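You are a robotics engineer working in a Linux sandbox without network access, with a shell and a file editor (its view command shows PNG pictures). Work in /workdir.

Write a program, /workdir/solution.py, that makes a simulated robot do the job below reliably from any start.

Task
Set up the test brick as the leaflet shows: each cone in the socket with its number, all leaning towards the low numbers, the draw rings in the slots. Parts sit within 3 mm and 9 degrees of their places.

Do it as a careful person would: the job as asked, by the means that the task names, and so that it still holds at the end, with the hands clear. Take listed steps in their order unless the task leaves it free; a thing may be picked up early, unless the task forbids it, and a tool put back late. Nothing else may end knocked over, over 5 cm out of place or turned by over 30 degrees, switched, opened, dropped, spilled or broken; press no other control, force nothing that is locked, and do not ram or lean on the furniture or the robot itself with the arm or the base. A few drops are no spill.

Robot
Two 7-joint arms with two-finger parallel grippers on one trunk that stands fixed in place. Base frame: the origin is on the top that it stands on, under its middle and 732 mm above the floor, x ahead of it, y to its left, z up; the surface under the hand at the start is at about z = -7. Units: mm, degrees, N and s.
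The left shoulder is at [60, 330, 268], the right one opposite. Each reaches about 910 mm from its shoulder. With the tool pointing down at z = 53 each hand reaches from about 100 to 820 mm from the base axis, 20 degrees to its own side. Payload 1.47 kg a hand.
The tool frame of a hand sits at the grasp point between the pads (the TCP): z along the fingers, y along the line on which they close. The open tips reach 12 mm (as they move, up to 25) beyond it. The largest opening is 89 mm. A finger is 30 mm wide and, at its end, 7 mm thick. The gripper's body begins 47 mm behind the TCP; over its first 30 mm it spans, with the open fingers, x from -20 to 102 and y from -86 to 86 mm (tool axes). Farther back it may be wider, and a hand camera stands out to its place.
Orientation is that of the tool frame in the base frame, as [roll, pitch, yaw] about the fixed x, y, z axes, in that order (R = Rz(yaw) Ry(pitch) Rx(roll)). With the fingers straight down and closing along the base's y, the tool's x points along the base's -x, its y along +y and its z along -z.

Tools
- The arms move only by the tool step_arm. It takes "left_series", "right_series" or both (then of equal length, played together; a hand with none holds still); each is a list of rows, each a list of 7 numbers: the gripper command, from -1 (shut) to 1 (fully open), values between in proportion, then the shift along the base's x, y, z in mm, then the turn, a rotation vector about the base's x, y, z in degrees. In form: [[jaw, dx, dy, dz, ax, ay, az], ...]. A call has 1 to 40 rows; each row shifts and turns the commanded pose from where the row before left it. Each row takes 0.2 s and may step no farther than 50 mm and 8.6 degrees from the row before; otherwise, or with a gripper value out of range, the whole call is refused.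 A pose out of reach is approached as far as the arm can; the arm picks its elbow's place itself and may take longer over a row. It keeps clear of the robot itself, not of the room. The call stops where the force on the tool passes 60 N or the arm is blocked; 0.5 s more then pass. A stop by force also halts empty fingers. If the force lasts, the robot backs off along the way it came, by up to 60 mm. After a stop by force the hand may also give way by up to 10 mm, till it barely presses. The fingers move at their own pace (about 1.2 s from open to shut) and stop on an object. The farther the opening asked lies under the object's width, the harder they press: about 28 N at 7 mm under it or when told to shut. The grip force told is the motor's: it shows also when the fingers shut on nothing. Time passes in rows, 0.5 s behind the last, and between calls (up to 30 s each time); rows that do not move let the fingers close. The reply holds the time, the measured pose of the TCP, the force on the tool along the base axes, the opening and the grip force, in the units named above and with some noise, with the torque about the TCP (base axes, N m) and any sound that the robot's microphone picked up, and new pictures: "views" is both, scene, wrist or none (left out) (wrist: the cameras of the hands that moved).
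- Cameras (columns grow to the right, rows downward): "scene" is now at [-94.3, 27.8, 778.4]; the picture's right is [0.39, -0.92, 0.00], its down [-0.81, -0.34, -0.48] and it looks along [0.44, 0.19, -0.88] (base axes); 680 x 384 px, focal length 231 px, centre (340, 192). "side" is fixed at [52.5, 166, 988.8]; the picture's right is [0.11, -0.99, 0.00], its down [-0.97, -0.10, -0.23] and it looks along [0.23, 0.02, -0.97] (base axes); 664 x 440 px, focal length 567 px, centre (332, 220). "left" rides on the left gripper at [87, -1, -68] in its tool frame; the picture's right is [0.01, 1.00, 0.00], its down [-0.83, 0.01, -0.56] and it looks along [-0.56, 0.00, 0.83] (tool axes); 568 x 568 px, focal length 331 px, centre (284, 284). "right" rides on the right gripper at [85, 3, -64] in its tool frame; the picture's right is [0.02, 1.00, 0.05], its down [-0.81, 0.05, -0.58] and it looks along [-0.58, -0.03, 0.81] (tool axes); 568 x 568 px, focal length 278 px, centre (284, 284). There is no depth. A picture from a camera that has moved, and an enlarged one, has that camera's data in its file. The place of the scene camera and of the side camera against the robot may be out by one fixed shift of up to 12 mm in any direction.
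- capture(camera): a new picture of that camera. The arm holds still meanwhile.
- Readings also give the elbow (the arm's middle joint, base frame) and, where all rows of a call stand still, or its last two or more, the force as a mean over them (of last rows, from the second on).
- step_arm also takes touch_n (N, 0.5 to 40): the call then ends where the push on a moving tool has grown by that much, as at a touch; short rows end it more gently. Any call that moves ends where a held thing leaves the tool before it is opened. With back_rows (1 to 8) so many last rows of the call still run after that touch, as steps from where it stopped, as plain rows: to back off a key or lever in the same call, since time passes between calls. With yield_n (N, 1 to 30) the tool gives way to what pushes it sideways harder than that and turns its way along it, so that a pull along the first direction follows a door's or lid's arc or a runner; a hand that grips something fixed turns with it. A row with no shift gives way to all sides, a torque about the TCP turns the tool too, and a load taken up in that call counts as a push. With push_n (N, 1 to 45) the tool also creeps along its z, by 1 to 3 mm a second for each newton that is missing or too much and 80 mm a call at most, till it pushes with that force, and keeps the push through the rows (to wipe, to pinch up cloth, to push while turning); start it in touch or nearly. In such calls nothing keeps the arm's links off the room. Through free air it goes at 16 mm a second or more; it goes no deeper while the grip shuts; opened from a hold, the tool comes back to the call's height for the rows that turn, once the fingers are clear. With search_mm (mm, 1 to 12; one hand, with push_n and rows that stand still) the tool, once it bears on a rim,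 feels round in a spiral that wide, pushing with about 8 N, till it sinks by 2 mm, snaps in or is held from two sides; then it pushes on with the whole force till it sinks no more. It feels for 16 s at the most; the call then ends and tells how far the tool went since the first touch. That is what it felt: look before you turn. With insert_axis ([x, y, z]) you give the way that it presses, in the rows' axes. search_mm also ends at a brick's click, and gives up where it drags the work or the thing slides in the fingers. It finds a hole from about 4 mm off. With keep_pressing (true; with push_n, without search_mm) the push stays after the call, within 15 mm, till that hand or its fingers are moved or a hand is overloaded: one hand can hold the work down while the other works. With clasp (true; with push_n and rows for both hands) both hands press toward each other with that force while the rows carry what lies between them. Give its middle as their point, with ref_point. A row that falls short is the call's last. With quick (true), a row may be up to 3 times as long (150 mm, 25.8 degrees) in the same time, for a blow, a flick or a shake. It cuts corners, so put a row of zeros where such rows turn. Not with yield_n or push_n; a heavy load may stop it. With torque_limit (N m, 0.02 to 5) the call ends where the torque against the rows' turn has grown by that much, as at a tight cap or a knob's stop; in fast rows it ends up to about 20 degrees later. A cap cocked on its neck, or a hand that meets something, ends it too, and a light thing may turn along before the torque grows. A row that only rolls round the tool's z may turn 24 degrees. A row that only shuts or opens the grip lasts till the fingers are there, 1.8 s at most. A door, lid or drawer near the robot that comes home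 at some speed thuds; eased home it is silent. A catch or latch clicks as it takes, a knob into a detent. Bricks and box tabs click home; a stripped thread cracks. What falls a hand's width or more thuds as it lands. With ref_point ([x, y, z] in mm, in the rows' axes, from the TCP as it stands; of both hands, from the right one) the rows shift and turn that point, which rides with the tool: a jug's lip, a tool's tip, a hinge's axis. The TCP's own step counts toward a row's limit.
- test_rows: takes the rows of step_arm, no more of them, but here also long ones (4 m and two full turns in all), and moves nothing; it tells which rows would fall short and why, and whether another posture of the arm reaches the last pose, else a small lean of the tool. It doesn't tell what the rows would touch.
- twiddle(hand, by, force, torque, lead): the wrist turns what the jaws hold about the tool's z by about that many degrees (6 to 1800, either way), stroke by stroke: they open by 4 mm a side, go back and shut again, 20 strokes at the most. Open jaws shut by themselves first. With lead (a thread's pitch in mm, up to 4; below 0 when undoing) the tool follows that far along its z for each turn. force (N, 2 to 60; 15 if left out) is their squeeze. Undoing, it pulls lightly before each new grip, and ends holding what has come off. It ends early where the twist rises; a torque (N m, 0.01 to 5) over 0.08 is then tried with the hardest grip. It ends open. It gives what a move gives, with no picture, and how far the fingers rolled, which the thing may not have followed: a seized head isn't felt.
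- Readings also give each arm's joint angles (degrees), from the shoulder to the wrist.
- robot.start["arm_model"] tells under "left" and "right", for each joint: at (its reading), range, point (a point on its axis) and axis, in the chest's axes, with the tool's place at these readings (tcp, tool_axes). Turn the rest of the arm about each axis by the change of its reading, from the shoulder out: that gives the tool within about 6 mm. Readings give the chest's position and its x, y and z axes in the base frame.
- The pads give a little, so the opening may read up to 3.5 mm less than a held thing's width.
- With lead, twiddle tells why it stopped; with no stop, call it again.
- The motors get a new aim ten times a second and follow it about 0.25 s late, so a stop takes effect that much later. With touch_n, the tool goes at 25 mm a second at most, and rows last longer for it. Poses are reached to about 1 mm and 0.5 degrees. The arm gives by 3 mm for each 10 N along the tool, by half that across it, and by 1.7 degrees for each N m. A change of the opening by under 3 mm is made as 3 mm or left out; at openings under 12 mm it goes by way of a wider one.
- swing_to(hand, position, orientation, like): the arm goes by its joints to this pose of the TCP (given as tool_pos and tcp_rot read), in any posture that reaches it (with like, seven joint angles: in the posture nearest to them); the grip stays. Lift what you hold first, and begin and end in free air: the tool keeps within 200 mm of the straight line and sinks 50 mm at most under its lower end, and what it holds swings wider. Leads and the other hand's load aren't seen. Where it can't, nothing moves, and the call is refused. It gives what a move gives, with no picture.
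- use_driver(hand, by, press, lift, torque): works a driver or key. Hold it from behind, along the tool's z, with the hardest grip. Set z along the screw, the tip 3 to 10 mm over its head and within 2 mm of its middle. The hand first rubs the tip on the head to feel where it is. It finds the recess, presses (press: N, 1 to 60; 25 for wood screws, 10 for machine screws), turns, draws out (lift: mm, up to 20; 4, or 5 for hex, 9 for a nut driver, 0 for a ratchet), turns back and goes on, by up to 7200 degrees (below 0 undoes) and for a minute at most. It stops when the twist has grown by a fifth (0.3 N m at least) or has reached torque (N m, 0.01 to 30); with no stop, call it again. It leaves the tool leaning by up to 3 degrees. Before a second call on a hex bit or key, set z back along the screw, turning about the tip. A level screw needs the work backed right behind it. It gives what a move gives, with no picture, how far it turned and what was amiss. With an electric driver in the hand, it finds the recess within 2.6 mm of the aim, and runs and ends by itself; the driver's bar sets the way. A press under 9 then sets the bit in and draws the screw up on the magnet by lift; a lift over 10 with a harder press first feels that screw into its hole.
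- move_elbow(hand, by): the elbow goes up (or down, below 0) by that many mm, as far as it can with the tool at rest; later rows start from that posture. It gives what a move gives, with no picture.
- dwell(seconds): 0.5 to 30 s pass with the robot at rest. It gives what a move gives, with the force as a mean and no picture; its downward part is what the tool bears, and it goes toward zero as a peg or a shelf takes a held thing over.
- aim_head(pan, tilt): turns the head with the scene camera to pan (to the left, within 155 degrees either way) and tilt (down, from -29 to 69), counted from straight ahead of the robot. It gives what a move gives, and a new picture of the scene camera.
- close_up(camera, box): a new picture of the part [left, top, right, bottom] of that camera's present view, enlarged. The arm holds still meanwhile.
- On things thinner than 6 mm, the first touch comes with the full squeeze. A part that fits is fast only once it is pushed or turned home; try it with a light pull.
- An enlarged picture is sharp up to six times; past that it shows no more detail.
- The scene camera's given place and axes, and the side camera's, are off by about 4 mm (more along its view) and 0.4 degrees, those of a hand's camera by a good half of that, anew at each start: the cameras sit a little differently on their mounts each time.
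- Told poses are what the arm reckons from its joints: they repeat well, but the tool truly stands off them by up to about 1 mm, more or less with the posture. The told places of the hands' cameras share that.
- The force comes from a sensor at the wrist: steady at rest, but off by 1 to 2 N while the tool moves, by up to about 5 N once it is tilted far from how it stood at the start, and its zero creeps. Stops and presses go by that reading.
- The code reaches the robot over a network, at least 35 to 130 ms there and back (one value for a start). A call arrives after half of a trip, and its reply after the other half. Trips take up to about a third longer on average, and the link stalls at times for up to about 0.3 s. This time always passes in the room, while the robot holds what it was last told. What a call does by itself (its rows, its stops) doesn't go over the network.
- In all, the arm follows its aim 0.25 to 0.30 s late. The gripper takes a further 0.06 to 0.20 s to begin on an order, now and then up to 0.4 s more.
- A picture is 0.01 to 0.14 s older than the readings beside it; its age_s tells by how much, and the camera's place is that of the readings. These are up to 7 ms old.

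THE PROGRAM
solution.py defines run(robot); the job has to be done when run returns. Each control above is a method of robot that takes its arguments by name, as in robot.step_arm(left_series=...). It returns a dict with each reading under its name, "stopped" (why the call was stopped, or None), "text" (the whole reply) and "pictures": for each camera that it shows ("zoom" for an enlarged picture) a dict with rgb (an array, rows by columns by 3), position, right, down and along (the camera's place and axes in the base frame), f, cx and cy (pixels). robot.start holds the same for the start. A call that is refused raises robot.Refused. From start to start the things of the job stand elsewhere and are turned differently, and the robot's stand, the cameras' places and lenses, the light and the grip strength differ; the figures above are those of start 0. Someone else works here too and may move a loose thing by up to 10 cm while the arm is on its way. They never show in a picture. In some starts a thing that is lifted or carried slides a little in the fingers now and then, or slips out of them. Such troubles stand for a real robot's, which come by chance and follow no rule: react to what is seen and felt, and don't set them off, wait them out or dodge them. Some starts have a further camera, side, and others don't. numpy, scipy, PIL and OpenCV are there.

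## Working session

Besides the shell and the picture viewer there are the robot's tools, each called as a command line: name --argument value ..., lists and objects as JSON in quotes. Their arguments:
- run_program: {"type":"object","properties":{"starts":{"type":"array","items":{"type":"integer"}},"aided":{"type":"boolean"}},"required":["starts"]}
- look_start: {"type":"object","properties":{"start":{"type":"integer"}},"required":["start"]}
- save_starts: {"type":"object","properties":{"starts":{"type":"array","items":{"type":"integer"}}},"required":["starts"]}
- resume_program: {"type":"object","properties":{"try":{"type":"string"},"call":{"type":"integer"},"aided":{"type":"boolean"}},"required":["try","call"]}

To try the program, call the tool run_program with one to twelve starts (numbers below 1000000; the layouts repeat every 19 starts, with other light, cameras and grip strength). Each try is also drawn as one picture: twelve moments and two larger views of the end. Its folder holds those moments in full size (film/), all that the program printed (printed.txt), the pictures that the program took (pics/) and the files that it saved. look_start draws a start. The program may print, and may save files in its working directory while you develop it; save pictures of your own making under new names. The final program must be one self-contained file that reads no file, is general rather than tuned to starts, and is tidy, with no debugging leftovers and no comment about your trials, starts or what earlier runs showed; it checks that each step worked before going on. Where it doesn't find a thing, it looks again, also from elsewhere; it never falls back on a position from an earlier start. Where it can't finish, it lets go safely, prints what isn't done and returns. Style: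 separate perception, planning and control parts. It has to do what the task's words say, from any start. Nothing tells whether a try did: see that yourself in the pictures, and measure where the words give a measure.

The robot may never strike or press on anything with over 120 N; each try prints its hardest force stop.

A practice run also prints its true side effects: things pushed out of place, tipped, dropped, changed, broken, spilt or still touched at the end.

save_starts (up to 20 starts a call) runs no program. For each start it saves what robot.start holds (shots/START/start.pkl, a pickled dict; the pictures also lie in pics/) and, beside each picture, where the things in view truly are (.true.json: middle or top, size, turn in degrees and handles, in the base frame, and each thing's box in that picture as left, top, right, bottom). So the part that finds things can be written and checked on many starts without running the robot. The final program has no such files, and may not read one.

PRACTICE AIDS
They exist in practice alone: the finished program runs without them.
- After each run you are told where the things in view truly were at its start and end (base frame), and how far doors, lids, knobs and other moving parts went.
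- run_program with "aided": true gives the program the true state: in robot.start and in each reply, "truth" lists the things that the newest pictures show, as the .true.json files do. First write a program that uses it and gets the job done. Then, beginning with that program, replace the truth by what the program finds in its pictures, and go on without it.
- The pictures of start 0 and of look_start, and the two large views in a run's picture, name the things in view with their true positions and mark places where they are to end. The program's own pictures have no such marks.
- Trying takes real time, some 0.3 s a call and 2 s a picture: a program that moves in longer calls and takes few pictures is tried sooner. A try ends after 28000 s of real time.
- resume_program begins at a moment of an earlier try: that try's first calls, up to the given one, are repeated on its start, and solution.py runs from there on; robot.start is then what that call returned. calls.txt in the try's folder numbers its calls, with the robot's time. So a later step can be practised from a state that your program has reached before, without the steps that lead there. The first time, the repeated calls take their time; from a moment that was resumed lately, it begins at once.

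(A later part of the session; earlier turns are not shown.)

```bash
cd /workdir && cat src/d_finding.py
```

```text
# ======================================================================================
# Perception: finding the things
# ======================================================================================

TABLE_GUESS = -5.0
SEARCH_AREA = (620, 450)
# How far a part may be from a guess: shifts along and turns about x, y and z.
RESTING, SEATED, LOOSE = [3, 3, 0.5, 0, 0, 8], [1.5, 1.5, 0.7, 5, 5, 5], [3, 3, 3, 8, 8, 8]
SLID, SWIVELLED = [4, 1.2, 6, 5, 15, 6], [4, 1.5, 6, 10, 12, 10]
Match = collections.namedtuple("Match", "quality pose")
NO_MATCH = Match(0.0, None)
GOOD_BLOCK, GOOD_PART, CLEAR_PART = 0.58, 0.72, 0.9
Glimpse = collections.namedtuple("Glimpse", "view pixel colour")


def best_of(matches):
    return max(matches, key=lambda match: match.quality, default=NO_MATCH)


def ranked(matches):
    return sorted(matches, key=lambda match: -match.quality)


def consensus(matches):
    """The best match, rated by the sum of the qualities of all that agree with it."""
    def backing(pose):
        return sum(m.quality for m in matches if is_near(m.pose, pose, 5, 15))

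    return best_of(Match(backing(m.pose), m.pose) for m in ranked(matches))


def level_grid(frame, half_x, half_y, step):
    """Points of a frame's x-y plane, as rows (along y) by columns (along x) by 3."""
    x, y = np.meshgrid(*(np.arange(-round(h / step), round(h / step) + 1) * step
                         for h in (half_x, half_y)))
    return apply(frame, np.stack([x, y, 0 * x], -1))


def rectify(view, image, points, others=()):
    """An image's values at a grid of points, and whether each point is in plain sight."""
    pixels = view.project(points)
    return sample(image, pixels), sample(view.free - view.silhouette(view.in_frame(others)), pixels) > 0.5


def leaflet_sighting(view, area):
    """The leaflet is much lighter than the bench, which lies round the level frame `area`."""
    light = cv2.morphologyEx(view.tones[..., 0], cv2.MORPH_CLOSE, np.ones((7, 7)))
    table, seen = rectify(view, light, level_grid(area, 150, 250, 10))
    bench = np.median(table[seen] if seen.any() else light)
    return Sighting(view, LEAFLET, np.clip((light - bench - 0.3) / 0.45, 0, 1))


def fit_leaflet(sightings, guess, reaches):
    def poses(x):
        return [nudged(guess, x) @ scaling(1 + x[6])] * len(sightings)

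    pose = poses(fit_edges(sightings, poses, [30, 30, 2, 0, 0, 8, 0.06], reaches))[0]
    return Match(min(sighting.support(pose) for sighting in sightings), pose)


def find_leaflet(view):
    """The scaled pose of the leaflet, a large light board that faces the robot, or None."""
    sighting = leaflet_sighting(view, shift([250, 0, TABLE_GUESS]))
    steps = np.linspace(0.06, 0.94, 7)[:, None]
    edges = list(zip(SHEET, np.roll(SHEET, -1, 0)))
    border = np.vstack([a + steps * (b - a) for a, b in edges])
    outward = np.repeat([unit((a + b) / 2 - SHEET.mean(0)) for a, b in edges], len(steps), 0)

    def contrast(layers, pose, places, width):
        probes = apply(pose, np.vstack([border - width * outward, border + width * outward]))
        inner, outer = np.split(sample(layers, view.project(places[:, None] + probes)), 2, 1)
        return ((inner[..., 0] - 1.5 * outer[..., 0]) * inner[..., 1] * outer[..., 1]).mean(1)

    coarse, fine = (np.dstack([blur(sighting.likeness, sigma), view.free]) for sigma in (2.5, 0.5))
    places = level_grid(shift([600, 0, TABLE_GUESS]), 300, 600, 15).reshape(-1, 3)
    guesses, fits = [], []
    for yaw, size in itertools.product(range(-180, 12, 4), (0.96, 1.03, 1.1)):
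        pose = turn(Z * yaw) @ scaling(size)
        score = contrast(coarse, pose, places, 16)
        guesses.append(Match(score.max(), shift(places[score.argmax()]) @ pose))
    for (_, guess), first in itertools.product(ranked(guesses)[:10], (0, 2)):
        support, pose = fit_leaflet([sighting], guess, (25, 18, 12, 8, 6)[first:])
        fits.append(Match(support * contrast(fine, pose, np.zeros((1, 3)), 9)[0], pose))
    quality, pose = best_of(fits)
    return pose if quality > 0.2 else None


def find_bench(views, leaflet):
    """A frame under the leaflet whose x runs along the planks, and so along the back wall."""
    frame = upright(leaflet[:3, 3], heading(leaflet[:3, 0]))
    points = level_grid(frame @ shift([0, -330, 0]), 480, 300, 2.0)
    grains = []
    for view in views:
        light, free = rectify(view, tone(view.rgb)[..., 0], points, [(LEAFLET_STAND, leaflet)])
        if free.any():
            bare = free & (np.abs(blur(light, 2) - np.median(light[free])) < 0.35)
            grain = np.clip(blur(light, 0.8) - blur(light, 2.5), -0.05, 0.05)
            grains.append(grain * cv2.erode(np.uint8(bare), np.ones((9, 9))))

    def streakiness(yaw):
        across = (points @ (frame @ turn(Z * yaw))[:3, 1] / 4).ravel()
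        strips = (across - across.min() + 0.25).astype(int)
        return sum((np.bincount(strips, grain.ravel()) ** 4).sum() for grain in grains)

    return frame @ turn(Z * max(np.arange(-35, 35, 0.5), key=streakiness))


def calibrate(view, tool):
    """By how much, in tool axes, a hand camera sits off its told place; None if unclear."""
    pads = [(x, y, z) for x in (-5, 5) for y in (-45, 45) for z in (-5, -15)]
    dark = np.clip(1 - (view.tones[..., 0] - view.tone_at(apply(tool, pads))[0]) / 0.7, 0, 1)
    sighting = Sighting(view, OPEN_FINGERS, dark, [(KNUCKLES, tool)])
    x = fit_edges([sighting], lambda x: [tool @ shift(x)], [3, 3, 3], [7, 5, 3, 2, 1, 0.7])
    return -x if sighting.support(tool @ shift(x)) > 0.6 else None


def block_cues(view, points, step, others):
    """Two maps of a level grid: how yellowish and light it is, and where small spots stand out."""
    rgb, seen = rectify(view, blur(view.rgb, 0.8), points, others)
    tones, ground = tone(rgb), tone(cv2.medianBlur(np.uint8(rgb), int(30 / step) * 2 + 1))
    wood = tones @ np.float32([0.4, -0.4, 1])
    wood -= np.percentile(wood[seen], 35) if seen.any() else 0
    spots = np.linalg.norm((tones - ground) * [0.7, 1, 1], axis=-1)
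    return [np.float32(seen * (cue.clip(0, 0.5) - 0.15)) for cue in (wood, spots)]


def block_patterns(shape, points):
    """The weights of both cues at these points of a block's top and of its surroundings."""
    beyond = (np.abs(points[..., :2]) - shape.corners.max(0)[:2]).max(-1)
    holes = np.zeros(beyond.shape, bool)
    for corners, _ in shape.rims:
        inward = np.cross(Z, np.roll(corners, -1, 0) - corners)
        holes |= (points @ inward.T - (corners * inward).sum(1)).min(-1) > 0
    top, around = (beyond < 0) & ~holes, np.abs(beyond - 16) < 12
    return [a / a.sum() - b / b.sum() for a, b in ((top, around), (holes, top | around))]


def fit_block(view, shape, guess, doubt, others=(), size_doubt=0.0, height_doubt=0.0):
    """Refines the pose of a block, which may be off by about `doubt` mm."""
    def poses(x):
        return [nudged(guess, x) @ scaling(1 + x[6])]

    sighting = Sighting(view, shape, None, others)
    reaches = [r for r in (8, 5, 3) if r <= 2 * doubt] + [2, 1, 0.6]
    x = fit_edges([sighting], poses, [doubt, doubt, height_doubt, 0, 0, doubt / 2, size_doubt], reaches)
    pose = poses(x)[0]
    quality = sighting.support(pose)
    return Match(min(quality, sighting.support(pose, rims_only=True)) if size_doubt else quality, pose)


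def find_blocks(view, shape, area, scale, others=()):
    """Matches for the brick or the holder anywhere round the level frame `area`, the best first."""
    step, yaws = 3.0, np.arange(0, 360, 4)
    points = level_grid(area @ shift(-Z * shape.corners[:, 2].min() * scale), *SEARCH_AREA, step)
    left, top, width, height = cv2.boundingRect(np.uint8(view.contains(view.project(points))))
    if min(width, height) < 20:
        return []
    points = points[top:top + height, left:left + width]
    cues = block_cues(view, points, step, others)
    patterns = block_patterns(shape, level_grid(np.eye(4), 168, 168, step) / scale)
    side = len(patterns[0])
    best, best_yaw = np.full((2, height, width), -1.0)
    for yaw in yaws:
        spin = cv2.getRotationMatrix2D((side // 2, side // 2), -float(yaw), 1)
        score = sum(cv2.filter2D(cue, -1, cv2.warpAffine(pattern, spin, (side, side)),
                                 borderType=cv2.BORDER_CONSTANT) for cue, pattern in zip(cues, patterns))
        best_yaw[score > best] = yaw
        best = np.maximum(best, score)
    matches = []
    while len(matches) < 4 and best.max() > 0.06:
        peak = np.unravel_index(best.argmax(), best.shape)
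        rough = upright(points[peak], heading(area[:3, 0]) + best_yaw[peak]) @ scaling(scale)
        quality, pose = best_of(fit_block(view, shape, rough @ turn(Z * flip), 5, others, size_doubt=0.04)
                                for flip in (0, 180))
        matches.append(Match(quality, squared(pose) @ scaling(scale)))
        best[np.linalg.norm(points - points[peak], axis=-1) < 80] = -1
    return ranked(matches)


def measure_block(views, shape, guess, others=()):
    """A block's pose with its true height and scale, from views of different sides."""
    def poses(x):
        return [nudged(guess, x) @ scaling(1 + x[6])] * len(views)

    sightings = [Sighting(view, shape, None, others) for view in views]
    x = fit_edges(sightings, poses, [5, 5, 6, 0, 0, 2, 0.04], [6, 4, 3, 2, 1.5, 1])
    pose = poses(x)[0]
    return Match(min(fit_block(view, shape, pose, 1, others).quality for view in views), pose)


def part_mask(view, shape, pose, shrink=1):
    """The pixels that a part fills; one can see through a ring."""
    mask = view.silhouette(shape.placed(pose), shrink)
    bores = [view.fill([apply(pose, corners)], shrink) for corners, _ in shape.rims]
    return mask & ~np.min(bores, 0) if bores else mask


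def colour_in(view, mask):
    chosen = view.tones[(mask > 0) & (view.free > 0)]
    return np.median(chosen, 0) if len(chosen) else np.zeros(3, np.float32)


def refine(sightings, guess, spread, reach, shakes=0, frame=None):
    """Lays a part on the edges within reach; `spread` tells how far it may shift and turn.

    A poor fit may have caught on a wrong edge, and is shaken up to so many times.
    """
    def poses(x):
        return [nudged(guess, x, frame)] * len(sightings)

    def attempt(start, widest):
        reaches = [r for r in (8, 5, 3, 2, 1, 0.6) if r <= widest]
        x = fit_edges(sightings, poses, spread, reaches, start)
        support = np.mean([s.support(pose) for s, pose in zip(sightings, poses(x))])
        return support - 0.003 * length(x / np.maximum(spread, 1e-6)) ** 2, x

    quality, best = attempt(0.0, reach)
    for k, jolt in enumerate(np.random.default_rng(0).normal(size=(shakes, 6)) * spread):
        if k and quality > 0.96 - k / 600:
            break
        start, widest = ((best + jolt / 2, 2), (best + jolt / 2, 3), (jolt, 3))[k % 3] if k else (0.0, 1)
        rival, x = attempt(start, widest)
        if rival > quality + 0.005:
            quality, best = rival, x
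    return Match(quality, poses(best)[0])


def polish(sightings, guess, spread, frame=None):
    return refine(sightings, guess, spread, max(3, 2 * max(spread[:3])), 36, frame)


def part_sighting(view, shape, guess, others):
    return Sighting(view, shape, view.likeness(colour_in(view, part_mask(view, shape, guess))), others)


def fit_part(view, shape, guess, spread, others=(), frame=None):
    """Refines the pose of a part that is known to within a few mm."""
    return polish([part_sighting(view, shape, guess, others)], guess, spread, frame)


def find_held(view, shape, guess, frame, others):
    """The match of a part that has shifted in the pads' frame; a ring may slide far, and swivel."""
    def axle(pose):
        return make_pose(frame[:3, :3], apply(pose, Z * RING_AXLE))

    slid = [shift(drop * frame[:3, 2]) @ guess for drop in range(0, 25 if shape is RING else 1, 8)]
    match = best_of(fit_part(view, shape, pose, SLID, others, frame) for pose in slid)
    if shape is CONE or match.quality > GOOD_PART:
        return match
    swivelled = [nudged(pose, [0, 0, 0, 0, swivel, 0], axle(pose))
                 for pose in slid for swivel in range(-100, 101, 20)]
    rough = ranked(refine([part_sighting(view, shape, pose, others)], pose, SWIVELLED, 8, 0, axle(pose))
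                   for pose in swivelled)
    return best_of(fit_part(view, shape, pose, SWIVELLED, others, axle(pose)) for _, pose in rough[:3])


def find_cone_in_hole(view, floor, others):
    """The match and the colour of a cone that stands, turned any way, on a hole's floor."""
    colour = view.tone_at(apply(floor, np.vstack([circle(3, 6) + Z * z for z in range(16, 34, 3)])))
    sightings = [Sighting(view, CONE, view.likeness(colour), others)]
    rough = best_of(refine(sightings, floor @ turn(Z * yaw), RESTING, 5) for yaw in range(0, 360, 20))
    match = best_of(fit_part(view, CONE, rough.pose @ turn(Z * yaw), RESTING, others)
                    for yaw in ((0,) if rough.quality > 0.9 else (0, 120, 240)))
    return match, colour_in(view, part_mask(view, CONE, match.pose))


def name_cones(colours):
    """For the tones of some cones in the same light, which of CONE_TINTS each one has."""
    known = np.array(list(CONE_TINTS.values()))
    if len(colours) < 3:
        return ()
    return min(itertools.permutations(range(len(known)), len(colours)),
               key=lambda order: np.var(colours - known[list(order)], 0) @ [0.1, 1, 1])


def find_blobs(view, tint, area, others):
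    """Small patches that differ from the bench by about this tint, the likeliest first.

    Each is given by its middle in the picture and its colour.
    """
    tones, seen = rectify(view, view.tones, level_grid(area, *SEARCH_AREA, 8), others)
    bench = np.median(tones[seen], 0) if seen.sum() > 10 else np.median(view.tones, (0, 1))
    ground = view.background(110 / view.mm_per_pixel(view.on_plane(view.size / 2, area[:3, 3])))
    weights = np.float32([0.3, 1, 0.7])
    off, wanted = (view.tones - ground) * weights, (bench + tint - ground) * weights
    scale = np.maximum(np.linalg.norm(wanted, axis=-1), 0.15)
    share = (off * unit(wanted)).sum(-1) / scale
    astray = np.linalg.norm(np.cross(off, unit(wanted)), axis=-1) / scale - 0.3 * share
    score = np.minimum(share, 1.2) - astray.clip(0) / np.maximum(share, 1)
    screens = [pair for pair in view.in_frame(others) if pair[0] not in BRICK.solids + HOLDER.solids]
    mask = np.uint8((score > 0.36) & (view.free > view.silhouette(screens)))
    count, labels, stats, middles = cv2.connectedComponentsWithStats(
        cv2.morphologyEx(mask, cv2.MORPH_OPEN, np.ones((2, 2))))
    blobs = []
    for k in range(1, count):
        point = view.on_plane(middles[k], area[:3, 3] + 25 * Z)
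        extent = stats[k, cv2.CC_STAT_AREA] * view.mm_per_pixel(point) ** 2
        if 120 < extent < 6000 and np.all(np.abs(apply(inverse(area), point)[:2]) < SEARCH_AREA):
            merit = score[labels == k].mean() * min(extent, 600)
            blobs.append((merit, middles[k], colour_in(view, labels == k)))
    return [blob[1:] for blob in sorted(blobs, key=lambda blob: -blob[0])]


def find_part(glimpse, shape, rests, possible, others):
    """The best possible match for a part that lies, turned any way, in one of these rests."""
    view, pixel, colour = glimpse
    sighting = Sighting(view, shape, view.likeness(colour), others)
    shrink = max(1, int(1.0 / view.mm_per_pixel(view.on_plane(pixel, rests[0][:3, 3]))))
    evidence = cv2.resize(np.float32((sighting.likeness - 0.35) * view.free),
                          tuple(view.size // shrink), interpolation=cv2.INTER_AREA)
    slack = 20
    evidence = np.pad(evidence, slack)
    guesses = []
    for rest, yaw in itertools.product(rests, range(0, 360, 10)):
        pose = turn(Z * yaw) @ rest
        middle = apply(pose, shape.middle)
        mask = part_mask(view, shape, shift(view.on_plane(pixel, middle) - middle) @ pose, shrink)
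        halo = cv2.dilate(mask, np.ones((7, 7)))
        left, top, width, height = cv2.boundingRect(halo)
        if not width:
            continue
        pattern = np.float32(1.5 * mask - 0.5 * halo)[top:top + height, left:left + width]
        window = evidence[top:top + height + 2 * slack, left:left + width + 2 * slack]
        _, score, _, at = cv2.minMaxLoc(cv2.matchTemplate(window, pattern, cv2.TM_CCORR))
        found = view.on_plane(pixel + (np.array(at) - slack) * shrink, middle)
        guesses.append(Match(score, shift(found - middle) @ pose))
    likely = itertools.islice(filter(possible, (guess.pose for guess in ranked(guesses))), 16)
    match = best_of(refine([sighting], pose, RESTING, 3) for pose in likely)
    return polish([sighting], match.pose, RESTING) if match.quality > 0.3 else match


def crossing(glimpses):
    """The point at which the lines of sight of two glimpses meet from different sides, or None."""
    eyes = [view.eye for view, _, _ in glimpses]
    rays = [unit(view.rays(pixel)) for view, pixel, _ in glimpses]
    if angle_between(*rays) < 20:
        return None
    across = [np.eye(3) - np.outer(ray, ray) for ray in rays]
    point = np.linalg.solve(sum(across), sum(a @ eye for a, eye in zip(across, eyes)))
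    return point if length(across[0] @ (point - eyes[0])) < 12 else None


def find_tumbled(sightings, shape, scale, centre):
    """The match of a part that may lean any way about this centre; by a random search."""
    body = (shape.points - 1.5 * shape.out)[::len(shape.points) // 70]
    heart = body.mean(0)
    likenesses = [blur(s.likeness, 1 / s.view.mm_per_pixel(centre)) for s in sightings]
    random = np.random.default_rng(0)
    turns, places = Rotation.random(600, random), np.tile(centre, (600, 1))
    for keep, jolt in ((300, 5.0), (150, 3.0), (80, 2.0), (40, 1.2)):
        family = np.repeat(np.arange(len(places)), 40)
        jolts = random.normal(size=(len(family), 6)) * jolt
        jolts[::40] = 0
        turns = Rotation.from_rotvec(3 * jolts[:, 3:], degrees=True) * turns[family]
        places = places[family] + jolts[:, :3]
        points = scale * (body - heart) @ turns.as_matrix().swapaxes(1, 2) + places[:, None]
        score = sum(sample(likeness, s.view.project(points)).mean(1)
                    for s, likeness in zip(sightings, likenesses)).reshape(-1, 40)
        fittest = np.argsort(-score.max(1))[:keep]
        chosen = 40 * fittest + score.argmax(1)[fittest]
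        turns, places = turns[chosen], places[chosen]
    rough = best_of(refine(sightings, make_pose(scale * axes, place) @ shift(-heart), LOOSE, 5)
                    for axes, place in zip(turns.as_matrix(), places))
    return polish(sightings, rough.pose, LOOSE)
```

```bash
cd /workdir && cat src/f_planning.py; cat devtail.py; cat extra_drop.py; cat f.sh; cat st.py
```

```text
# ======================================================================================
# Planning
# ======================================================================================

CRUISE = 150.0
PITCHES = (0, 12, -12, 25, -25, 36, -36, 46, -46, 56, -56, 68, -68)
Pinch = collections.namedtuple("Pinch", "point closing width depth cost")
Grip = collections.namedtuple("Grip", "tool width cost grazing", defaults=[False])
Route = collections.namedtuple("Route", "path joints")
Transfer = collections.namedtuple("Transfer", "cost arm grip opening goal")


class Bodies:
    """Some (solid, pose) pairs, prepared for measuring distances to each of them."""

    def __init__(self, pairs):
        points = [apply(pose, solid.skeleton) for solid, pose in pairs]
        normals = [unit(solid.normals @ pose[:3, :3].T) for solid, pose in pairs]
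        self.offsets = np.concatenate([(p @ n.T).max(0) for p, n in zip(points, normals)])
        self.points, self.normals = np.vstack(points), np.vstack(normals)
        self.first_point, self.first_face = (np.cumsum([0] + [len(a) for a in arrays[:-1]])
                                             for arrays in (points, normals))

    def distances(self, points):
        """A table of bodies by points."""
        heights = self.normals @ points.T - self.offsets[:, None]
        return np.array([rows.max(0) for rows in np.split(heights, self.first_face[1:])])

    def gaps(self, other, pose):
        """Each body's distance from the other bodies at that pose."""
        there = self.distances(apply(pose, other.points)).min(1)
        back = other.distances(apply(inverse(pose), self.points)).min(0)
        return np.minimum(there, np.minimum.reduceat(back, self.first_point))


def hand_bodies(opening, load=()):
    return Bodies(gripper_solids(np.eye(4), min(opening, FULL_OPENING)) + list(load))


def present_hand(arm):
    return hand_bodies(arm.opening, arm.load())


def pad_frame(point, closing):
    """A frame at the point with y along the closing axis, and z as nearly down as may be."""
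    level = unit(np.cross(Z, closing))
    return make_pose(np.stack([level, closing, np.cross(level, closing)], 1), point)


def pinches(shape, pose):
    """Where a part can be pinched: a cone between a face and the edge opposite; a ring across."""
    if shape is CONE:
        for (height, cost), edge in itertools.product(((39, 0), (48, 4)), range(3)):
            low, high = (np.roll(apply(pose, cone_section(height + up)), edge, 0) for up in (-5, 5))
            closing = unit(np.cross(high[1] - low[1], low[2] - low[1]))
            across = (low[1] - low[0]) @ closing
            yield Pinch(low[0] + closing * across / 2, closing, abs(across), 0, cost)
    else:
        axle, size = apply(pose, Z * RING_AXLE), size_of(pose)
        yield Pinch(axle, unit(pose[:3, 1]), RING_WIDTH * size, 8, 0)
        for roll, cost in ((0, 3), (20, 6), (-20, 6)):
            yield Pinch(axle, unit((pose @ turn(Y * roll))[:3, 0]), 2 * RING_RADIUS * size, 9, cost)
        yield Pinch(apply(pose, RING.middle), unit(pose[:3, 2]), (RING_AXLE + RING_RADIUS) * size, 9, 6)


def grips_for(shape, pose):
    """Grips from above.

    Where a ring lies too low for more, the pads take it with their corners. A cone that lies
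    flat offers only its two ends, to fingers that graze what it lies on.
    """
    outline = apply(pose, shape.corners)
    floor = outline[:, 2].min() + 2.2
    for pinch, sign, pitch in itertools.product(pinches(shape, pose), (1, -1), PITCHES):
        if abs(pinch.closing[2]) > 0.65:
            continue
        tips = pad_frame(pinch.point, sign * pinch.closing) @ turn(Y * pitch) @ shift(Z * pinch.depth)
        corners = apply(tips, rectangle(PAD_WIDTH, pinch.width + RELEASE + 2 * PAD_THICKNESS))
        if shape is RING and corners[:, 2].min() < floor:
            corner = apply(tips, -np.sign(pitch) * X * PAD_WIDTH / 2)
            tips = shift([*(pinch.point - corner)[:2], floor - corners[:, 2].min()]) @ tips
        yield Grip(tips @ shift(-Z * tip_reach(pinch.width)), pinch.width,
                   pinch.cost + (pitch / 22) ** 2 + 0.3 * (pitch < 0))
    if shape is CONE and abs(pose[2, 2]) < 0.35:
        axis, tip = unit(pose[:3, 2] * [1, 1, 0]), apply(pose, cone_section(CONE_HEIGHT))
        width = np.ptp(outline @ axis)
        middle = [*(tip.mean(0) - axis * width / 2)[:2], tip[:, 2].min() + 0.5]
        for sign, aside in itertools.product((1, -1), (0, 9, -9)):
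            tool = pad_frame(middle, sign * axis) @ shift([aside, 0, -tip_reach(width)])
            yield Grip(tool, width, 8 + abs(aside) / 9, grazing=middle[2] < floor)


def is_resting(shape, pose):
    """Whether a part stands or lies flat on one of its faces."""
    return any(angle_between((pose @ turn(Z * yaw))[2, :3], rest[2, :3]) < 0.1
               for rest in RESTS[shape] for yaw in SYMMETRY[shape])


def hover(tool, shape, pose):
    """The tool drawn back and up, in the plane of its pads, till they are just above a part."""
    tips = apply(tool, [[x, 0, tip_reach(20)] for x in (-PAD_WIDTH / 2, PAD_WIDTH / 2)])
    rise = apply(pose, shape.corners)[:, 2].max() + 12 - tips[:, 2].min()
    way_out = Z - tool[2, 1] * tool[:3, 1] - tool[:3, 2]
    return shift(way_out * rise / way_out[2]) @ tool


class Planner:
    """Plans for one arm, among the things as they are known now; `alone` leaves out the other."""

    def __init__(self, world, arm, other, without=(), alone=False):
        self.world, self.arm, self.other_shoulder, self.alone = world, arm, other.shoulder, alone
        loose = world.solids(*without)
        own = [arm.column(), other.column()] + [(solid, np.eye(4)) for solid in MAST]
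        self.screens = own + [(WALL, world.wall), loose[0]]
        self.things = Bodies(self.screens + [(TOP, world.area())] + loose[1:])
        self.least, berth = (0.2, world.leaflet_doubt) if world.cramped else (2.0, LEAFLET_BERTH)
        self.doubts = np.array([3] * len(own) + [15, berth] + [0] * len(loose))
        centres, radii = other.spheres(other.joints)
        self.other = (np.vstack([centres, apply(other.tool, [[0, 0, -40], [30, 0, -100]])]),
                      np.append(radii, [85, 90]))

    def room(self, hand, tool, joints):
        """The room to spare from each obstacle; the last one is the other arm."""
        centres, radii = self.arm.spheres(joints)
        arm_gaps = (self.things.distances(centres) - radii).min(1) - 8
        arm_gaps[0] = np.inf
        gaps = np.minimum(self.things.gaps(hand, tool), arm_gaps) - self.doubts
        if self.alone:
            return np.append(gaps, np.inf)
        others, other_radii = self.other
        apart = np.minimum((np.linalg.norm(others[:, None] - centres, axis=2) - radii).min(1),
                           hand.distances(apply(inverse(tool), others)).min(0))
        return np.append(gaps, (apart - other_radii).min() - 25)

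    def strain(self, hand, tools, least):
        """A cost for passing through these poses; infinite if one is out of reach or too tight."""
        joints, cost = self.arm.posture(tools[0]), 0.0
        for tool in tools:
            joints = None if joints is None else self.arm.track(joints, tool)
            if joints is None or joints[3] < STRAIGHT_ELBOW or joints[1] < -85:
                return np.inf
            room = self.room(hand, tool, joints)
            if np.any(room < least):
                return np.inf
            spare = np.minimum(joints - self.arm.low, self.arm.high - joints).min()
            awkward = (10 / (spare + 5) + (12 / max(abs(joints[5]), 5)) ** 2 + (joints[2] / 50) ** 2
                       + (joints[4] / 100) ** 2 + (STRAIGHT_ELBOW / joints[3]) ** 4)
            cost = max(cost, 8 / (max(room.min(), 0) + 1) + awkward)
        return cost

    def raised(self, hand, tool, level=CRUISE):
        """The tool lifted till the hand and its load are above all that stands in the kit."""
        lowest = apply(tool, hand.points)[:, 2].min()
        return shift(Z * max(0.0, self.world.table + level - lowest)) @ tool

    def leg(self, start, end):
        """Poses between two stances, a row apart."""
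        change = np.abs(end - start)
        sweep = np.radians(change[0]) * max(start[1], end[1])
        spin = abs(end[0] + end[5] - start[0] - start[5]) + length(change[3:5])
        count = int(max(length([sweep, *change[1:3]]) / 40, spin / 7.5)) + 1
        return [self.arm.pose(stance) for stance in np.linspace(start, end, count + 1)]

    def rehearse(self, hand, joints, path, needed):
        """The joint angles at the end of a path; None if it lacks the needed room or reach."""
        for tool in path:
            joints = self.arm.track(joints, tool)
            if joints is None or np.any(self.room(hand, tool, joints) < needed):
                return None
        return joints

    def routes(self, hand, goal, tries, spare):
        """Paths that go up, across and down again, with so much room to spare where the ends have it."""
        start, joints = self.arm.tool, self.arm.joints
        ends = [self.room(hand, start, joints)]
        if (arrival := self.arm.posture(goal)) is not None:
            ends.append(self.room(hand, goal, arrival).clip(-3))
        needed = np.min(ends, 0)
        needed = np.minimum(np.minimum(needed / 2, needed - 1), spare)
        first, last = self.arm.present_stance(), self.arm.stance(goal)
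        up, over = first.copy(), last.copy()
        up[2], over[2] = (self.raised(hand, tool)[2, 3] for tool in (start, goal))
        detours = itertools.product((0, 60, 130, 220), (0, -70, 70, -160), (0, -70, 70, -160))
        for rise, *bulges in sorted(detours, key=lambda d: np.abs(d).sum())[:tries]:
            middle = [stance + [0, bulge, 0, 0, 0, 0] for stance, bulge in zip((up, over), bulges)]
            for stance in middle:
                stance[2] = max(stance[2] + rise / 3, min(up[2], over[2]) + rise)
            stances = [first, *middle, last]
            path = [pose for a, b in zip(stances, stances[1:]) if length(b - a) > 0.5
                    for pose in self.leg(a, b)][1:-1] + [goal]
            if (end := self.rehearse(hand, joints, path, needed)) is not None:
                yield Route(path, end)

    def straightening(self, hand):
        """Postures by which an elbow that has sagged sideways comes up, as far as there is room."""
        arm, best = self.arm, self.arm.posture(self.arm.tool)
        if best is None or np.abs(best - arm.joints)[:3].max() < 25:
            return []
        best[6] = np.clip(arm.joints[6] + wrap(best[6] - arm.joints[6]), arm.low[6], arm.high[6])
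        needed = np.minimum(self.room(hand, arm.forward(arm.joints)[0], arm.joints) - 3, 20)
        postures = [arm.joints]
        for guess in np.linspace(arm.joints, best, int(np.abs(best - arm.joints).max() / 45) + 2)[1:]:
            joints = arm.track(guess, arm.tool)
            if joints is None or any(np.any(self.room(hand, arm.forward(passing)[0], passing) < needed)
                                     for passing in np.linspace(postures[-1], joints, 6)):
                break
            postures.append(joints)
        return postures[1:]

    def effort(self, tool):
        change = self.arm.stance(tool) - self.arm.present_stance()
        return length(change / [60, 400, 400, 90, 90, 180])

    def sees(self, tool, target, margin=8):
        sight = np.linspace(apply(tool, self.arm.camera[:3, 3]), target, 30)[:-3]
        return self.things.distances(sight)[:len(self.screens)].min() > margin

    def viewpoints(self, hand, target, distance, unlike=()):
        """Tool poses from which the hand camera sees a point, from another side than `unlike`."""
        options, ahead = [], 27.0
        slants = {30: 0, 18: 1.0, 42: 1.5, -22: 2.0, -34: 2.5}
        for side, slant, far in itertools.product(range(0, 360, 20), slants, (1, 1.3, 1.7)):
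            aim = self.arm.camera[:3, 3] + apply(turn(-Y * ahead), Z * distance * far)
            tool = upright(target, side) @ turn(Y * (slant - ahead)) @ turn(X * 180) @ shift(-aim)
            eye = apply(tool, self.arm.camera[:3, 3])
            alike = sum(max(0, 50 - angle_between(eye - target, e - target)) for e in unlike)
            twist = abs(self.arm.stance(tool)[5])
            cost = slants[slant] + 5 * (far - 1) + alike / 6 + self.effort(tool) + (twist / 140) ** 4
            options.append((cost, tool))
        for _, tool in sorted(options, key=lambda option: option[0]):
            if (self.sees(tool, target, margin=15) and gap(tool, self.raised(hand, tool))[0] == 0
                    and self.strain(hand, [tool], least=12) < 4):
                yield tool

    def parking_places(self, hand, spots):
        """Poses that leave the other arm room to work at these spots, the best first."""
        busy = np.vstack([np.linspace(spot + 380 * Z, end, 5) for spot in spots
                          for end in (spot + 100 * Z, self.other_shoulder + 250 * Z)])
        bearings = np.arange(-80, 151, 5) * np.sign(self.arm.shoulder[1])
        stretches = [(620, 785, -78), (600, 540, -45), (400, 450, 0), (500, 330, 0), (300, 330, 0)]
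        twists = (0, self.arm.present_stance()[5].clip(-150, 150))
        options = []
        for bearing, (reach, height, pitch), twist in itertools.product(bearings, stretches, twists):
            tool = self.arm.pose([bearing, reach, height, 0, pitch, twist])
            palm, wrist = apply(tool, [-60 * Z, -250 * Z])
            limb = np.array([palm, wrist, (wrist + self.arm.shoulder + 290 * Z) / 2])
            away = np.linalg.norm(busy[:, None] - limb, axis=2).min(0).clip(0, 360)
            options.append((self.effort(tool) - (away.min() + away.mean()) / 60, bearing // 15, tool))
        least = np.minimum(5, self.room(hand, self.arm.tool, self.arm.joints) + 8)
        offered = collections.Counter()
        for _, sector, tool in sorted(options, key=lambda option: option[0]):
            if offered[sector] < 4 and self.strain(hand, [tool], least) < np.inf:
                offered[sector] += 1
                yield tool

    def visit_cost(self, part, pose, tool, width, opening, least):
        """The cost of the open hand's way to a part at this pose, and of lifting it from there."""
        if angle_between(tool[:3, 2], -Z) > 82:
            return np.inf
        empty = hand_bodies(opening)
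        if self.things.distances(apply(tool, empty.points)).min() < least:
            return np.inf
        full = hand_bodies(width, part.solids(inverse(tool) @ pose))
        above, lifted = hover(tool, part.shape, pose), self.raised(full, tool)
        cost = self.strain(empty, [tool, between(tool, above, 0.5), above, self.raised(empty, above)], least)
        if cost == np.inf:
            return cost
        blind = not all(self.sees(place, pose[:3, 3]) for place in (tool, above))
        lift = [shift(Z * 25) @ tool, shift(Z * 55) @ tool, lifted]
        at_rest = np.append(self.things.gaps(full, tool) - self.doubts - 1, least)
        repeats = sum(is_near(tool, earlier, 15, 8) for earlier in self.arm.tried)
        return cost + 8 * blind + 3 * repeats + 0.3 * self.strain(full, lift, at_rest.clip(None, least))

    def delivery(self, goals):
        """The goal to which the part in the hand is best brought as it is held, or None."""
        arm = self.arm
        costs = [self.visit_cost(arm.part, goal, goal @ inverse(arm.hold), arm.opening,
                                 arm.opening + RELEASE, least=0.0) for goal in goals]
        return goals[np.argmin(costs)] if min(costs, default=np.inf) < np.inf else None

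    def transfers(self, part, pose, goals):
        """The ways to take a part that rests at this pose to one of the goals, the best first."""
        found = []
        for grip in sorted(grips_for(part.shape, pose), key=lambda grip: grip.cost):
            if len(found) > 5 and grip.cost > min(transfer.cost for transfer in found):
                break
            openings = np.minimum([grip.width + 20, grip.width + 10], FULL_OPENING)
            taking, opening = min(
                (extra + self.visit_cost(part, pose, grip.tool, grip.width, opening, self.least), opening)
                for extra, opening in zip((0, 0.7), openings))
            for goal in goals if taking < np.inf else ():
                tool = goal @ inverse(pose) @ grip.tool
                setting = self.visit_cost(part, goal, tool, grip.width, grip.width + RELEASE, self.least)
                swing = abs(self.arm.stance(tool)[5] - self.arm.stance(grip.tool)[5])
                cost = grip.cost + taking + setting + swing / 300 + 0.3 * self.effort(grip.tool)
                if cost < np.inf:
                    found.append(Transfer(cost, self.arm, grip, opening, goal))
        return sorted(found, key=lambda transfer: transfer.cost)

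# ---------------- development only
import pickle as _pk, time as _tm, traceback as _tb, sys as _sys
np.set_printoptions(precision=1,suppress=True,linewidth=200)
class _Rec:
    def __init__(s,robot):
        s._r=robot;s.start=robot.start;s.Refused=robot.Refused;s.log=[];s.n=0;s.truth=robot.start.get('truth');s._keep('start',{},robot.start)
    def _keep(s,name,k,r):
        r=dict(r);r['pictures']={c:{a:b for a,b in p.items() if a!='rgb'} for c,p in (r.get('pictures') or {}).items()};s.log.append((name,k,r))
    def __getattr__(s,name):
        def f(**k):
            try: r=getattr(s._r,name)(**k)
            except s.Refused as e: s.log.append((name,k,{'refused':str(e)}));_say('REFUSED',name,e);raise
            s.n+=1;s._keep(name,k,r)
            if r.get('pictures') and r.get('truth'): s.truth=r['truth']
            if r.get('stopped') and 'as was asked' not in r['stopped']: _say('STOP',r['stopped'])
            for l in r['text'].split('\n'):
                if 'sound' in l or 'short' in l or 'heard' in l: _say('  !',l[:200])
            return r
        return f
_R=None;_out=[]
def _say(*a):
    _out.append(f'[{_R.n if _R else 0}] '+' '.join(f'{x:.2f}' if isinstance(x,float) else str(x) for x in a))
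    if _ECHO: _print(_out[-1])
_ECHO=False;_print=print
_P=[]
def print(*a): _say('>>',*a);_P.append(f'[{_R.n}] '+' '.join(map(str,a))[:110])
def _vs(shape,pose):
    if pose is None: return 'None'
    c=apply(pose,shape.middle);o=f'{c} yaw {heading(pose[:3,0]):.1f} tilt {angle_between(pose[:3,2],Z):.1f}'
    T=[t for t in (_R.truth or []) if t['name']=={BRICK:'test brick',HOLDER:'cone holder',CONE:'firing cone',RING:'draw ring'}[shape]]
    if T:
        t=min(T,key=lambda t:length(c-t['centre']));e=wrap(heading(pose[:3,0])-t['yaw'])
        o+=f" ERR {c-t['centre']} {(wrap(2*e)/2 if shape is RING else e):.1f} t{t['tilt']}"
    return o
_N={BRICK:'brick',HOLDER:'holder',CONE:'cone',RING:'ring'}
def _spy(owner,name,show):
    f=owner[name] if isinstance(owner,dict) else getattr(owner,name)
    def g(*a,**k):
        r=f(*a,**k);show(_sys._getframe(1).f_code.co_name,r,*a,**k);return r
    owner.__setitem__(name,g) if isinstance(owner,dict) else setattr(owner,name,g)
_G=globals()
def _m(n): return lambda c,r,v,sh,*a,**k: c!='<genexpr>' and _say(' ',c,n,_N[sh],float(r.quality),_vs(sh,r.pose))
for _n in ('fit_block','fit_part','find_part','measure_block','find_tumbled','find_held'): _spy(_G,_n,_m(_n))
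_spy(_G,'find_blocks',lambda c,r,v,sh,*a:_say('  find_blocks',_N[sh],[round(m.quality,2) for m in r],_vs(sh,best_of(r).pose)))
_spy(_G,'find_cone_in_hole',lambda c,r,*a:_say('  hole',r[0].quality,np.round(r[1]*100),_vs(CONE,r[0].pose)))
_spy(_G,'find_blobs',lambda c,r,*a,**k:_say('  blobs',[b[0].astype(int).tolist() for b in r[:6]]))
_spy(_G,'calibrate',lambda c,r,*a:_say('calibrate',r))
_spy(World,'gauge',lambda c,r,w,b:_say('gauge',float(w.table),f'{w.scale:.4f}',[(t['size'],t['foot_top_z']) for t in _R.truth or [] if t['name']=='test brick']))
_spy(Job,'plan',lambda c,r,j,p,*a,**k:_say('CHOOSE',p.name,'- 99') if r is None else _say('CHOOSE',p.name,r.arm.name,float(r.cost),float(r.grip.cost),float(r.grip.width),r.arm.stance(r.grip.tool),r.arm.stance(r.goal@inverse(p.pose)@r.grip.tool)))
_spy(Body,'grip',lambda c,r,b,a,o:_say('  grip',float(o),float(a.opening),a.force))
_spy(Body,'settle',lambda c,r,b,a,t,within=.3:within<1 and _say('  settle',np.array(difference(t,a.tool)).ravel()))
_spy(Body,'follow',lambda c,r,b,a,p,**k:c!='move' and ('touch_n' in k or 'push_n' in k) and _say('  TOUCH',bool(r),np.array(difference(p[-1],a.tool)).ravel(),a.force,'push_n' in k and (r or [x for x in _R.log[-1][2]['text'].split('\n') if not x.startswith(('left','right','chest','head','t:'))]) or ''))
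_run=run
def run(robot):
    global _R
    _R=_Rec(robot);t=_tm.process_time()
    try: _run(_R)
    except Exception: _say(_tb.format_exc());raise
    finally:
        if not _ECHO: _pk.dump(_R.log,open('log.pkl','wb'));open('trace.txt','w').write('\n'.join(_out)+'\n');_print(*(_P if len(_P)<22 else _P[:19]+[f'({len(_P)})']+_P[-1:]),sep='\n');_print('cpu',round(_tm.process_time()-t))
def _held(c,r,j,arm,*a,**k):
    p=arm.tool@arm.hold;_say('  hold',np.array(difference(squared(_H.get(arm.part,arm.hold)),squared(arm.hold))).ravel(),float(arm.opening));_H[arm.part]=arm.hold
_H={}
_spy(Handler,'see_hold',_held)
_spy(Handler,'take',lambda c,r,j,p,t:_H.__setitem__(p,t.arm.hold))
def _seat(c,r,w,p):
    if p.carrier is BRICK: _say('  SEAT',p.name,r,np.array(min((length(apply(g,p.shape.middle)-p.middle()),gap(squared(g),squared(p.pose))[1]) for g in sorted(w.goals(p),key=lambda g:sum(gap(squared(g),squared(p.pose))))[:1])) if w.goals(p) else '')
_spy(World,'is_set',_seat)
def _lf(c,r,w,p,doubt):
    for T in [t for t in _R.truth or [] if t['name']=='leaflet']:
        T=upright([*T['centre'][:2],T['foot_top_z'][0]],T['yaw'])@scaling(T['size'][0]/410);_say('LEAFLET',doubt,np.abs(apply(inverse(T)@w.leaflet,SHEET)-SHEET).max(0))
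_spy(World,'place_leaflet',_lf)
_spy(_G,'fit_leaflet',lambda c,r,S,*a:len(S)>1 and _say('  leaflet fit',float(r.quality)))
# development only: a part is let fall on its way, to practise the recovery
_put=Handler.put;_done=set();_rng=None
def _put2(h,arm,goal):
    global _rng
    w=h.world;p=arm.part;_rng=_rng or np.random.default_rng(int(abs(w.table*1e4)))
    if p not in _done:
        _done.add(p)
        if len(_done) in (7,) or len(_done) in(1+int(abs(w.table*1e4))%5,1+int(abs(w.table*1e4)+2)%5):
            T=h.pilot.above(arm,goal@inverse(arm.hold));a,b=arm.stance(h.pilot.above(arm,arm.tool)),arm.stance(T);u=_rng.uniform(.1,1.05);s=a+(b-a)*u
            h.pilot.travel(arm,arm.pose(s));print('DROP',p.name,round(u,2));h.body.grip(arm,arm.opening+25);h.body.grip(arm,0)
    return _put(h,arm,goal)
Handler.put=_put2
f () 
{ 
    awk -F'[][]' -v a=$2 -v b=$3 '$2>=a&&$2<=b' runs/$1/trace.txt | sed 's/  */ /g' | cut -c1-${4:-125}
}
"""state(run,n): replays a run with its own solution up to call n; returns module and job"""
import replay,numpy as np
def state(run,n):
    run='runs/'+run.replace('_','_start');m=replay.module(run+'/solution.py');m._ECHO=True;m._print=lambda *a:None;J=[]
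    init=m.Job.__init__
    def i2(s,r): J.append(s);init(s,r)
    m.Job.__init__=i2
    try: m.run(replay.Fake(run,n))
    except replay.End: pass
    return m,J[0]
```

```bash
cd /workdir && . ./f.sh; f 027_start169 366 392 150; echo ------; grep -n '>>' runs/027_start168/trace.txt | cut -c1-120
```

```text
[369] track_block fit_block holder 0.10 [ 147.3 -100.7 8.9] yaw 22.3 tilt 0.0 ERR [ 0.3 -0.7 -0.1] 0.3 t0
[369] find_blocks holder [0.28, 0.11, 0.11, 0.07] [ 61.1 -334.6 9.8] yaw -6.9 tilt 0.0 ERR [ -85.9 -234.6 0.8] -28.9 t0
[370] find_blocks holder [0.14, 0.12, 0.11] [ 59.3 -338.7 9.8] yaw -7.4 tilt 0.0 ERR [ -87.7 -238.7 0.8] -29.4 t0
[371] find_blocks holder [0.19, 0.05, 0.02, 0.0] [ 64.7 -288.7 9.8] yaw 177.6 tilt 0.0 ERR [ -82.3 -188.7 0.8] 155.6 t0
[372] find_blocks holder [0.86, 0.48, 0.39, 0.37] [136.5 -93.9 9.8] yaw 22.2 tilt 0.0 ERR [-10.5 6.1 0.8] 0.2 t0
[373] find_blocks holder [0.81, 0.28, 0.21, 0.13] [136.7 -93.4 9.8] yaw 22.5 tilt 0.0 ERR [-10.3 6.6 0.8] 0.5 t0
[373] >> a block was moved
[377] track_block fit_block holder 0.14 [135.8 -93.5 9.8] yaw 22.3 tilt 0.0 ERR [-11.2 6.5 0.8] 0.3 t0
[377] find_blocks holder [0.43, 0.08, 0.06, 0.0] [-107.4 -360.5 9.8] yaw 5.6 tilt 0.0 ERR [-254.4 -260.5 0.8] -16.4 t0
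[378] find_blocks holder [0.29, 0.21, 0.0] [-187.4 -371.9 9.8] yaw -134.9 tilt 0.0 ERR [-334.4 -271.9 0.8] -156.9 t0
[379] find_blocks holder [0.1, 0.07, 0.0, 0.0] [-4.1 27.4 9.8] yaw -83.1 tilt 0.0 ERR [-151.1 127.4 0.8] -105.1 t0
[380] find_blocks holder [0.87, 0.42, 0.37, 0.37] [137.1 -93.7 9.8] yaw 22.0 tilt 0.0 ERR [-9.9 6.3 0.8] 0.0 t0
[381] find_blocks holder [0.81, 0.33, 0.27, 0.25] [136.7 -93.5 9.8] yaw 22.4 tilt 0.0 ERR [-10.3 6.5 0.8] 0.4 t0
[381] >> a block was moved
[385] track_block fit_block holder 0.01 [136.7 -93.7 9.8] yaw 22.4 tilt 0.0 ERR [-10.3 6.3 0.8] 0.4 t0
[385] find_blocks holder [0.27, 0.25, 0.16, 0.05] [ 200.2 -121.3 9.8] yaw -15.8 tilt 0.0 ERR [ 53.2 -21.3 0.8] -37.8 t0
[386] find_blocks holder [0.18, 0.13, 0.12, 0.02] [ 87.2 -87. 9.8] yaw 161.2 tilt 0.0 ERR [-59.8 13. 0.8] 139.2 t0
[387] find_blocks holder [0.21, 0.13, 0.11, 0.0] [ 57.3 -384.4 9.8] yaw -2.7 tilt 0.0 ERR [ -89.7 -284.4 0.8] -24.7 t0
[388] find_blocks holder [0.9, 0.46, 0.39, 0.36] [136.1 -94.1 9.8] yaw 22.2 tilt 0.0 ERR [-10.9 5.9 0.8] 0.2 t0
[389] find_blocks holder [0.81, 0.3, 0.22, 0.13] [136.7 -93.4 9.8] yaw 22.5 tilt 0.0 ERR [-10.3 6.6 0.8] 0.5 t0
[389] >> a block was moved
------
119:[127] >> DROP cone 10 0.14
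122:[129] >> cone 10 slipped out of the fingers
150:[157] >> the fingers did not close on cone 10
222:[239] >> cone 10 does not stand as it was put
265:[302] >> cone 10 does not stand as it was put
286:[326] >> cone 10 has shifted in the fingers, or its place was moved
311:[350] >> cone 11 is not where it was
340:[366] >> there is no way to take cone 11
368:[413] >> DROP ring 3 0.28
371:[415] >> ring 3 slipped out of the fingers
379:[426] >> the right arm has no clear way
386:[440] >> the right arm has no clear way
393:[454] >> the right arm has no clear way
400:[468] >> the right arm has no clear way
407:[482] >> the right arm has no clear way
414:[496] >> the right arm has no clear way
421:[510] >> the right arm has no clear way
453:[562] >> DROP ring 2 0.93
456:[564] >> ring 2 slipped out of the fingers
465:[572] >> the left arm has no clear way
472:[583] >> the right arm has no clear way
479:[597] >> the right arm has no clear way
486:[611] >> the right arm has no clear way
569:[697] >> there is no way to take cone 10
572:[697] >> there is no way to take cone 11
616:[736] >> there is no way to take cone 10
619:[736] >> there is no way to take cone 11
620:[740] >> Not done: cone 10, cone 11.
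```

```bash
cd /workdir && cat t55.py; sed -n '366,392p' runs/027_start169/calls.txt | cut -c1-100
```

```text
from t12 import *
import replay
L=replay.load_log('runs/'+sys.argv[1].replace('_','_start'));ims=[]
for n in map(int,sys.argv[2:]):
    (c,p),=L[n][2]['pictures'].items();v=View(replay.with_rgb(p));ims.append(np.uint8(v.rgb))
    for t in L[n][2]['truth']:
        if t['name']=='draw ring':
            P=tpose(t,RING,1);m=cv2.erode(part_mask(v,RING,P),np.ones((2,2)));h=cv2.dilate(m,np.ones((41,41)))-cv2.dilate(m,np.ones((15,15)))
            if m.sum()>10: print(n,c,t['centre'],m.sum(),np.median(v.rgb[m>0],0),colour_in(v,m),colour_in(v,h),np.median(v.tones,(0,1)))
mont(ims,'v/a.png',3,480)
366 512.4 s step_arm
367 512.5 s test_rows
368 516.1 s step_arm
369 516.2 s capture
370 516.9 s close_up
371 517.4 s close_up
372 517.9 s capture
373 519.4 s close_up
374 520.3 s test_rows
375 528.9 s step_arm
376 531.7 s step_arm
377 531.8 s capture
378 532.5 s close_up
379 532.9 s close_up
380 533.3 s capture
381 534.9 s close_up
382 535.6 s test_rows
383 544.2 s step_arm
384 547.0 s step_arm
385 547.1 s capture
386 547.8 s close_up
387 548.3 s close_up
388 548.8 s capture
389 550.3 s close_up
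390 551.1 s test_rows
391 559.7 s step_arm
392 562.5 s step_arm
```

```bash
cd /workdir && export OMP_NUM_THREADS=1; . ./f.sh; f 027_start169 340 366 150; python t55.py 027_169 369 377 372
```

```text
[343] track_block fit_block holder 0.99 [ 146.9 -100.2 9.8] yaw 22.2 tilt 0.0 ERR [-0.1 -0.2 0.8] 0.2 t0
[344] see_hold fit_part ring 0.88 [ 158.8 -118.2 171.2] yaw -97.0 tilt 78.3 ERR [-0.2 -0.2 0.2] 1.0 t78
[344] see_hold find_held ring 0.88 [ 158.8 -118.2 171.2] yaw -96.9 tilt 78.3 ERR [-0.2 -0.2 0.2] 1.1 t78
[344] hold [-0.8 -1.5 -0.9 1.2 0.4 0.2] 55.90
[347] align fit_block holder 0.94 [ 147.1 -100.3 9. ] yaw 22.2 tilt 0.0 ERR [ 0.1 -0.3 0. ] 0.2 t0
[347] see_hold fit_part ring 0.88 [ 154.6 -118.3 58.6] yaw -98.5 tilt 77.0 ERR [ 0.6 -0.3 0.6] 0.5 t77
[347] see_hold find_held ring 0.88 [ 154.6 -118.3 58.6] yaw -98.5 tilt 77.0 ERR [ 0.6 -0.3 0.6] 0.5 t77
[347] hold [ 0.2 -0.3 0.1 -0.3 -0.2 -0.5] 55.90
[349] TOUCH True [ 0.3 0.8 7.1 0.2 -0.3 -0.1] [-0.5 -0.2 0.4] 
[350] grip 67.40 67.70 [-0.4 0.2 0. ]
[352] align fit_block holder 0.95 [ 147.1 -100.3 8.9] yaw 22.2 tilt 0.0 ERR [ 0.1 -0.3 -0.1] 0.2 t0
[352] recognise fit_part ring 0.94 [ 155. -117.9 38. ] yaw -96.9 tilt 78.1 ERR [ 0. -0.9 0. ] 1.1 t78
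[353] CHOOSE ring 3 right 4.47 0.00 15.11 [ 65.5 227.1 56.2 -0.2 -0.1 -163.5] [ 66.9 247.3 54.6 -20.6 75.3 -164.7]
[354] grip 35.11 34.80 [-0.4 0.3 -0.2]
[357] recognise fit_part ring 0.99 [ 155.6 -117.6 38.4] yaw -97.6 tilt 77.6 ERR [ 0.6 -0.6 0.4] 0.4 t78
[360] recognise fit_part ring 0.99 [ 155. -117.9 38.4] yaw -97.3 tilt 77.8 ERR [-0. -0.9 0.4] 0.7 t78
[364] settle [ 0. 0.5 -0.1 0.4 0. 0.3]
[365] grip 0.00 16.10 [-0.6 0.3 0. ]
369 right [154.0, -119.0, 183.0] 4562 [70. 35. 28.] [3.87 0.55 0.45] [ 4.07 -0.04 -0.04] [4.62 0.01 0.14]
377 right [145.0, -111.0, 183.0] 4547 [49. 26. 22.] [3.61 0.55 0.44] [ 4.02 -0.02 -0.02] [4.76 0.   0.12]
372 scene [154.0, -119.0, 183.0] 166 [83. 63. 55.] [4.31 0.3  0.26] [4.56 0.03 0.17] [ 4.8  -0.02  0.06]
372 scene [490.0, -94.0, 50.0] 64 [220.5 232.  234. ] [ 5.46 -0.05 -0.03] [ 5.48 -0.04 -0.03] [ 4.8  -0.02  0.06]
372 scene [611.0, -164.0, 28.0] 62 [232. 246. 247.] [ 5.51 -0.06 -0.03] [ 5.46 -0.05 -0.04] [ 4.8  -0.02  0.06]
```

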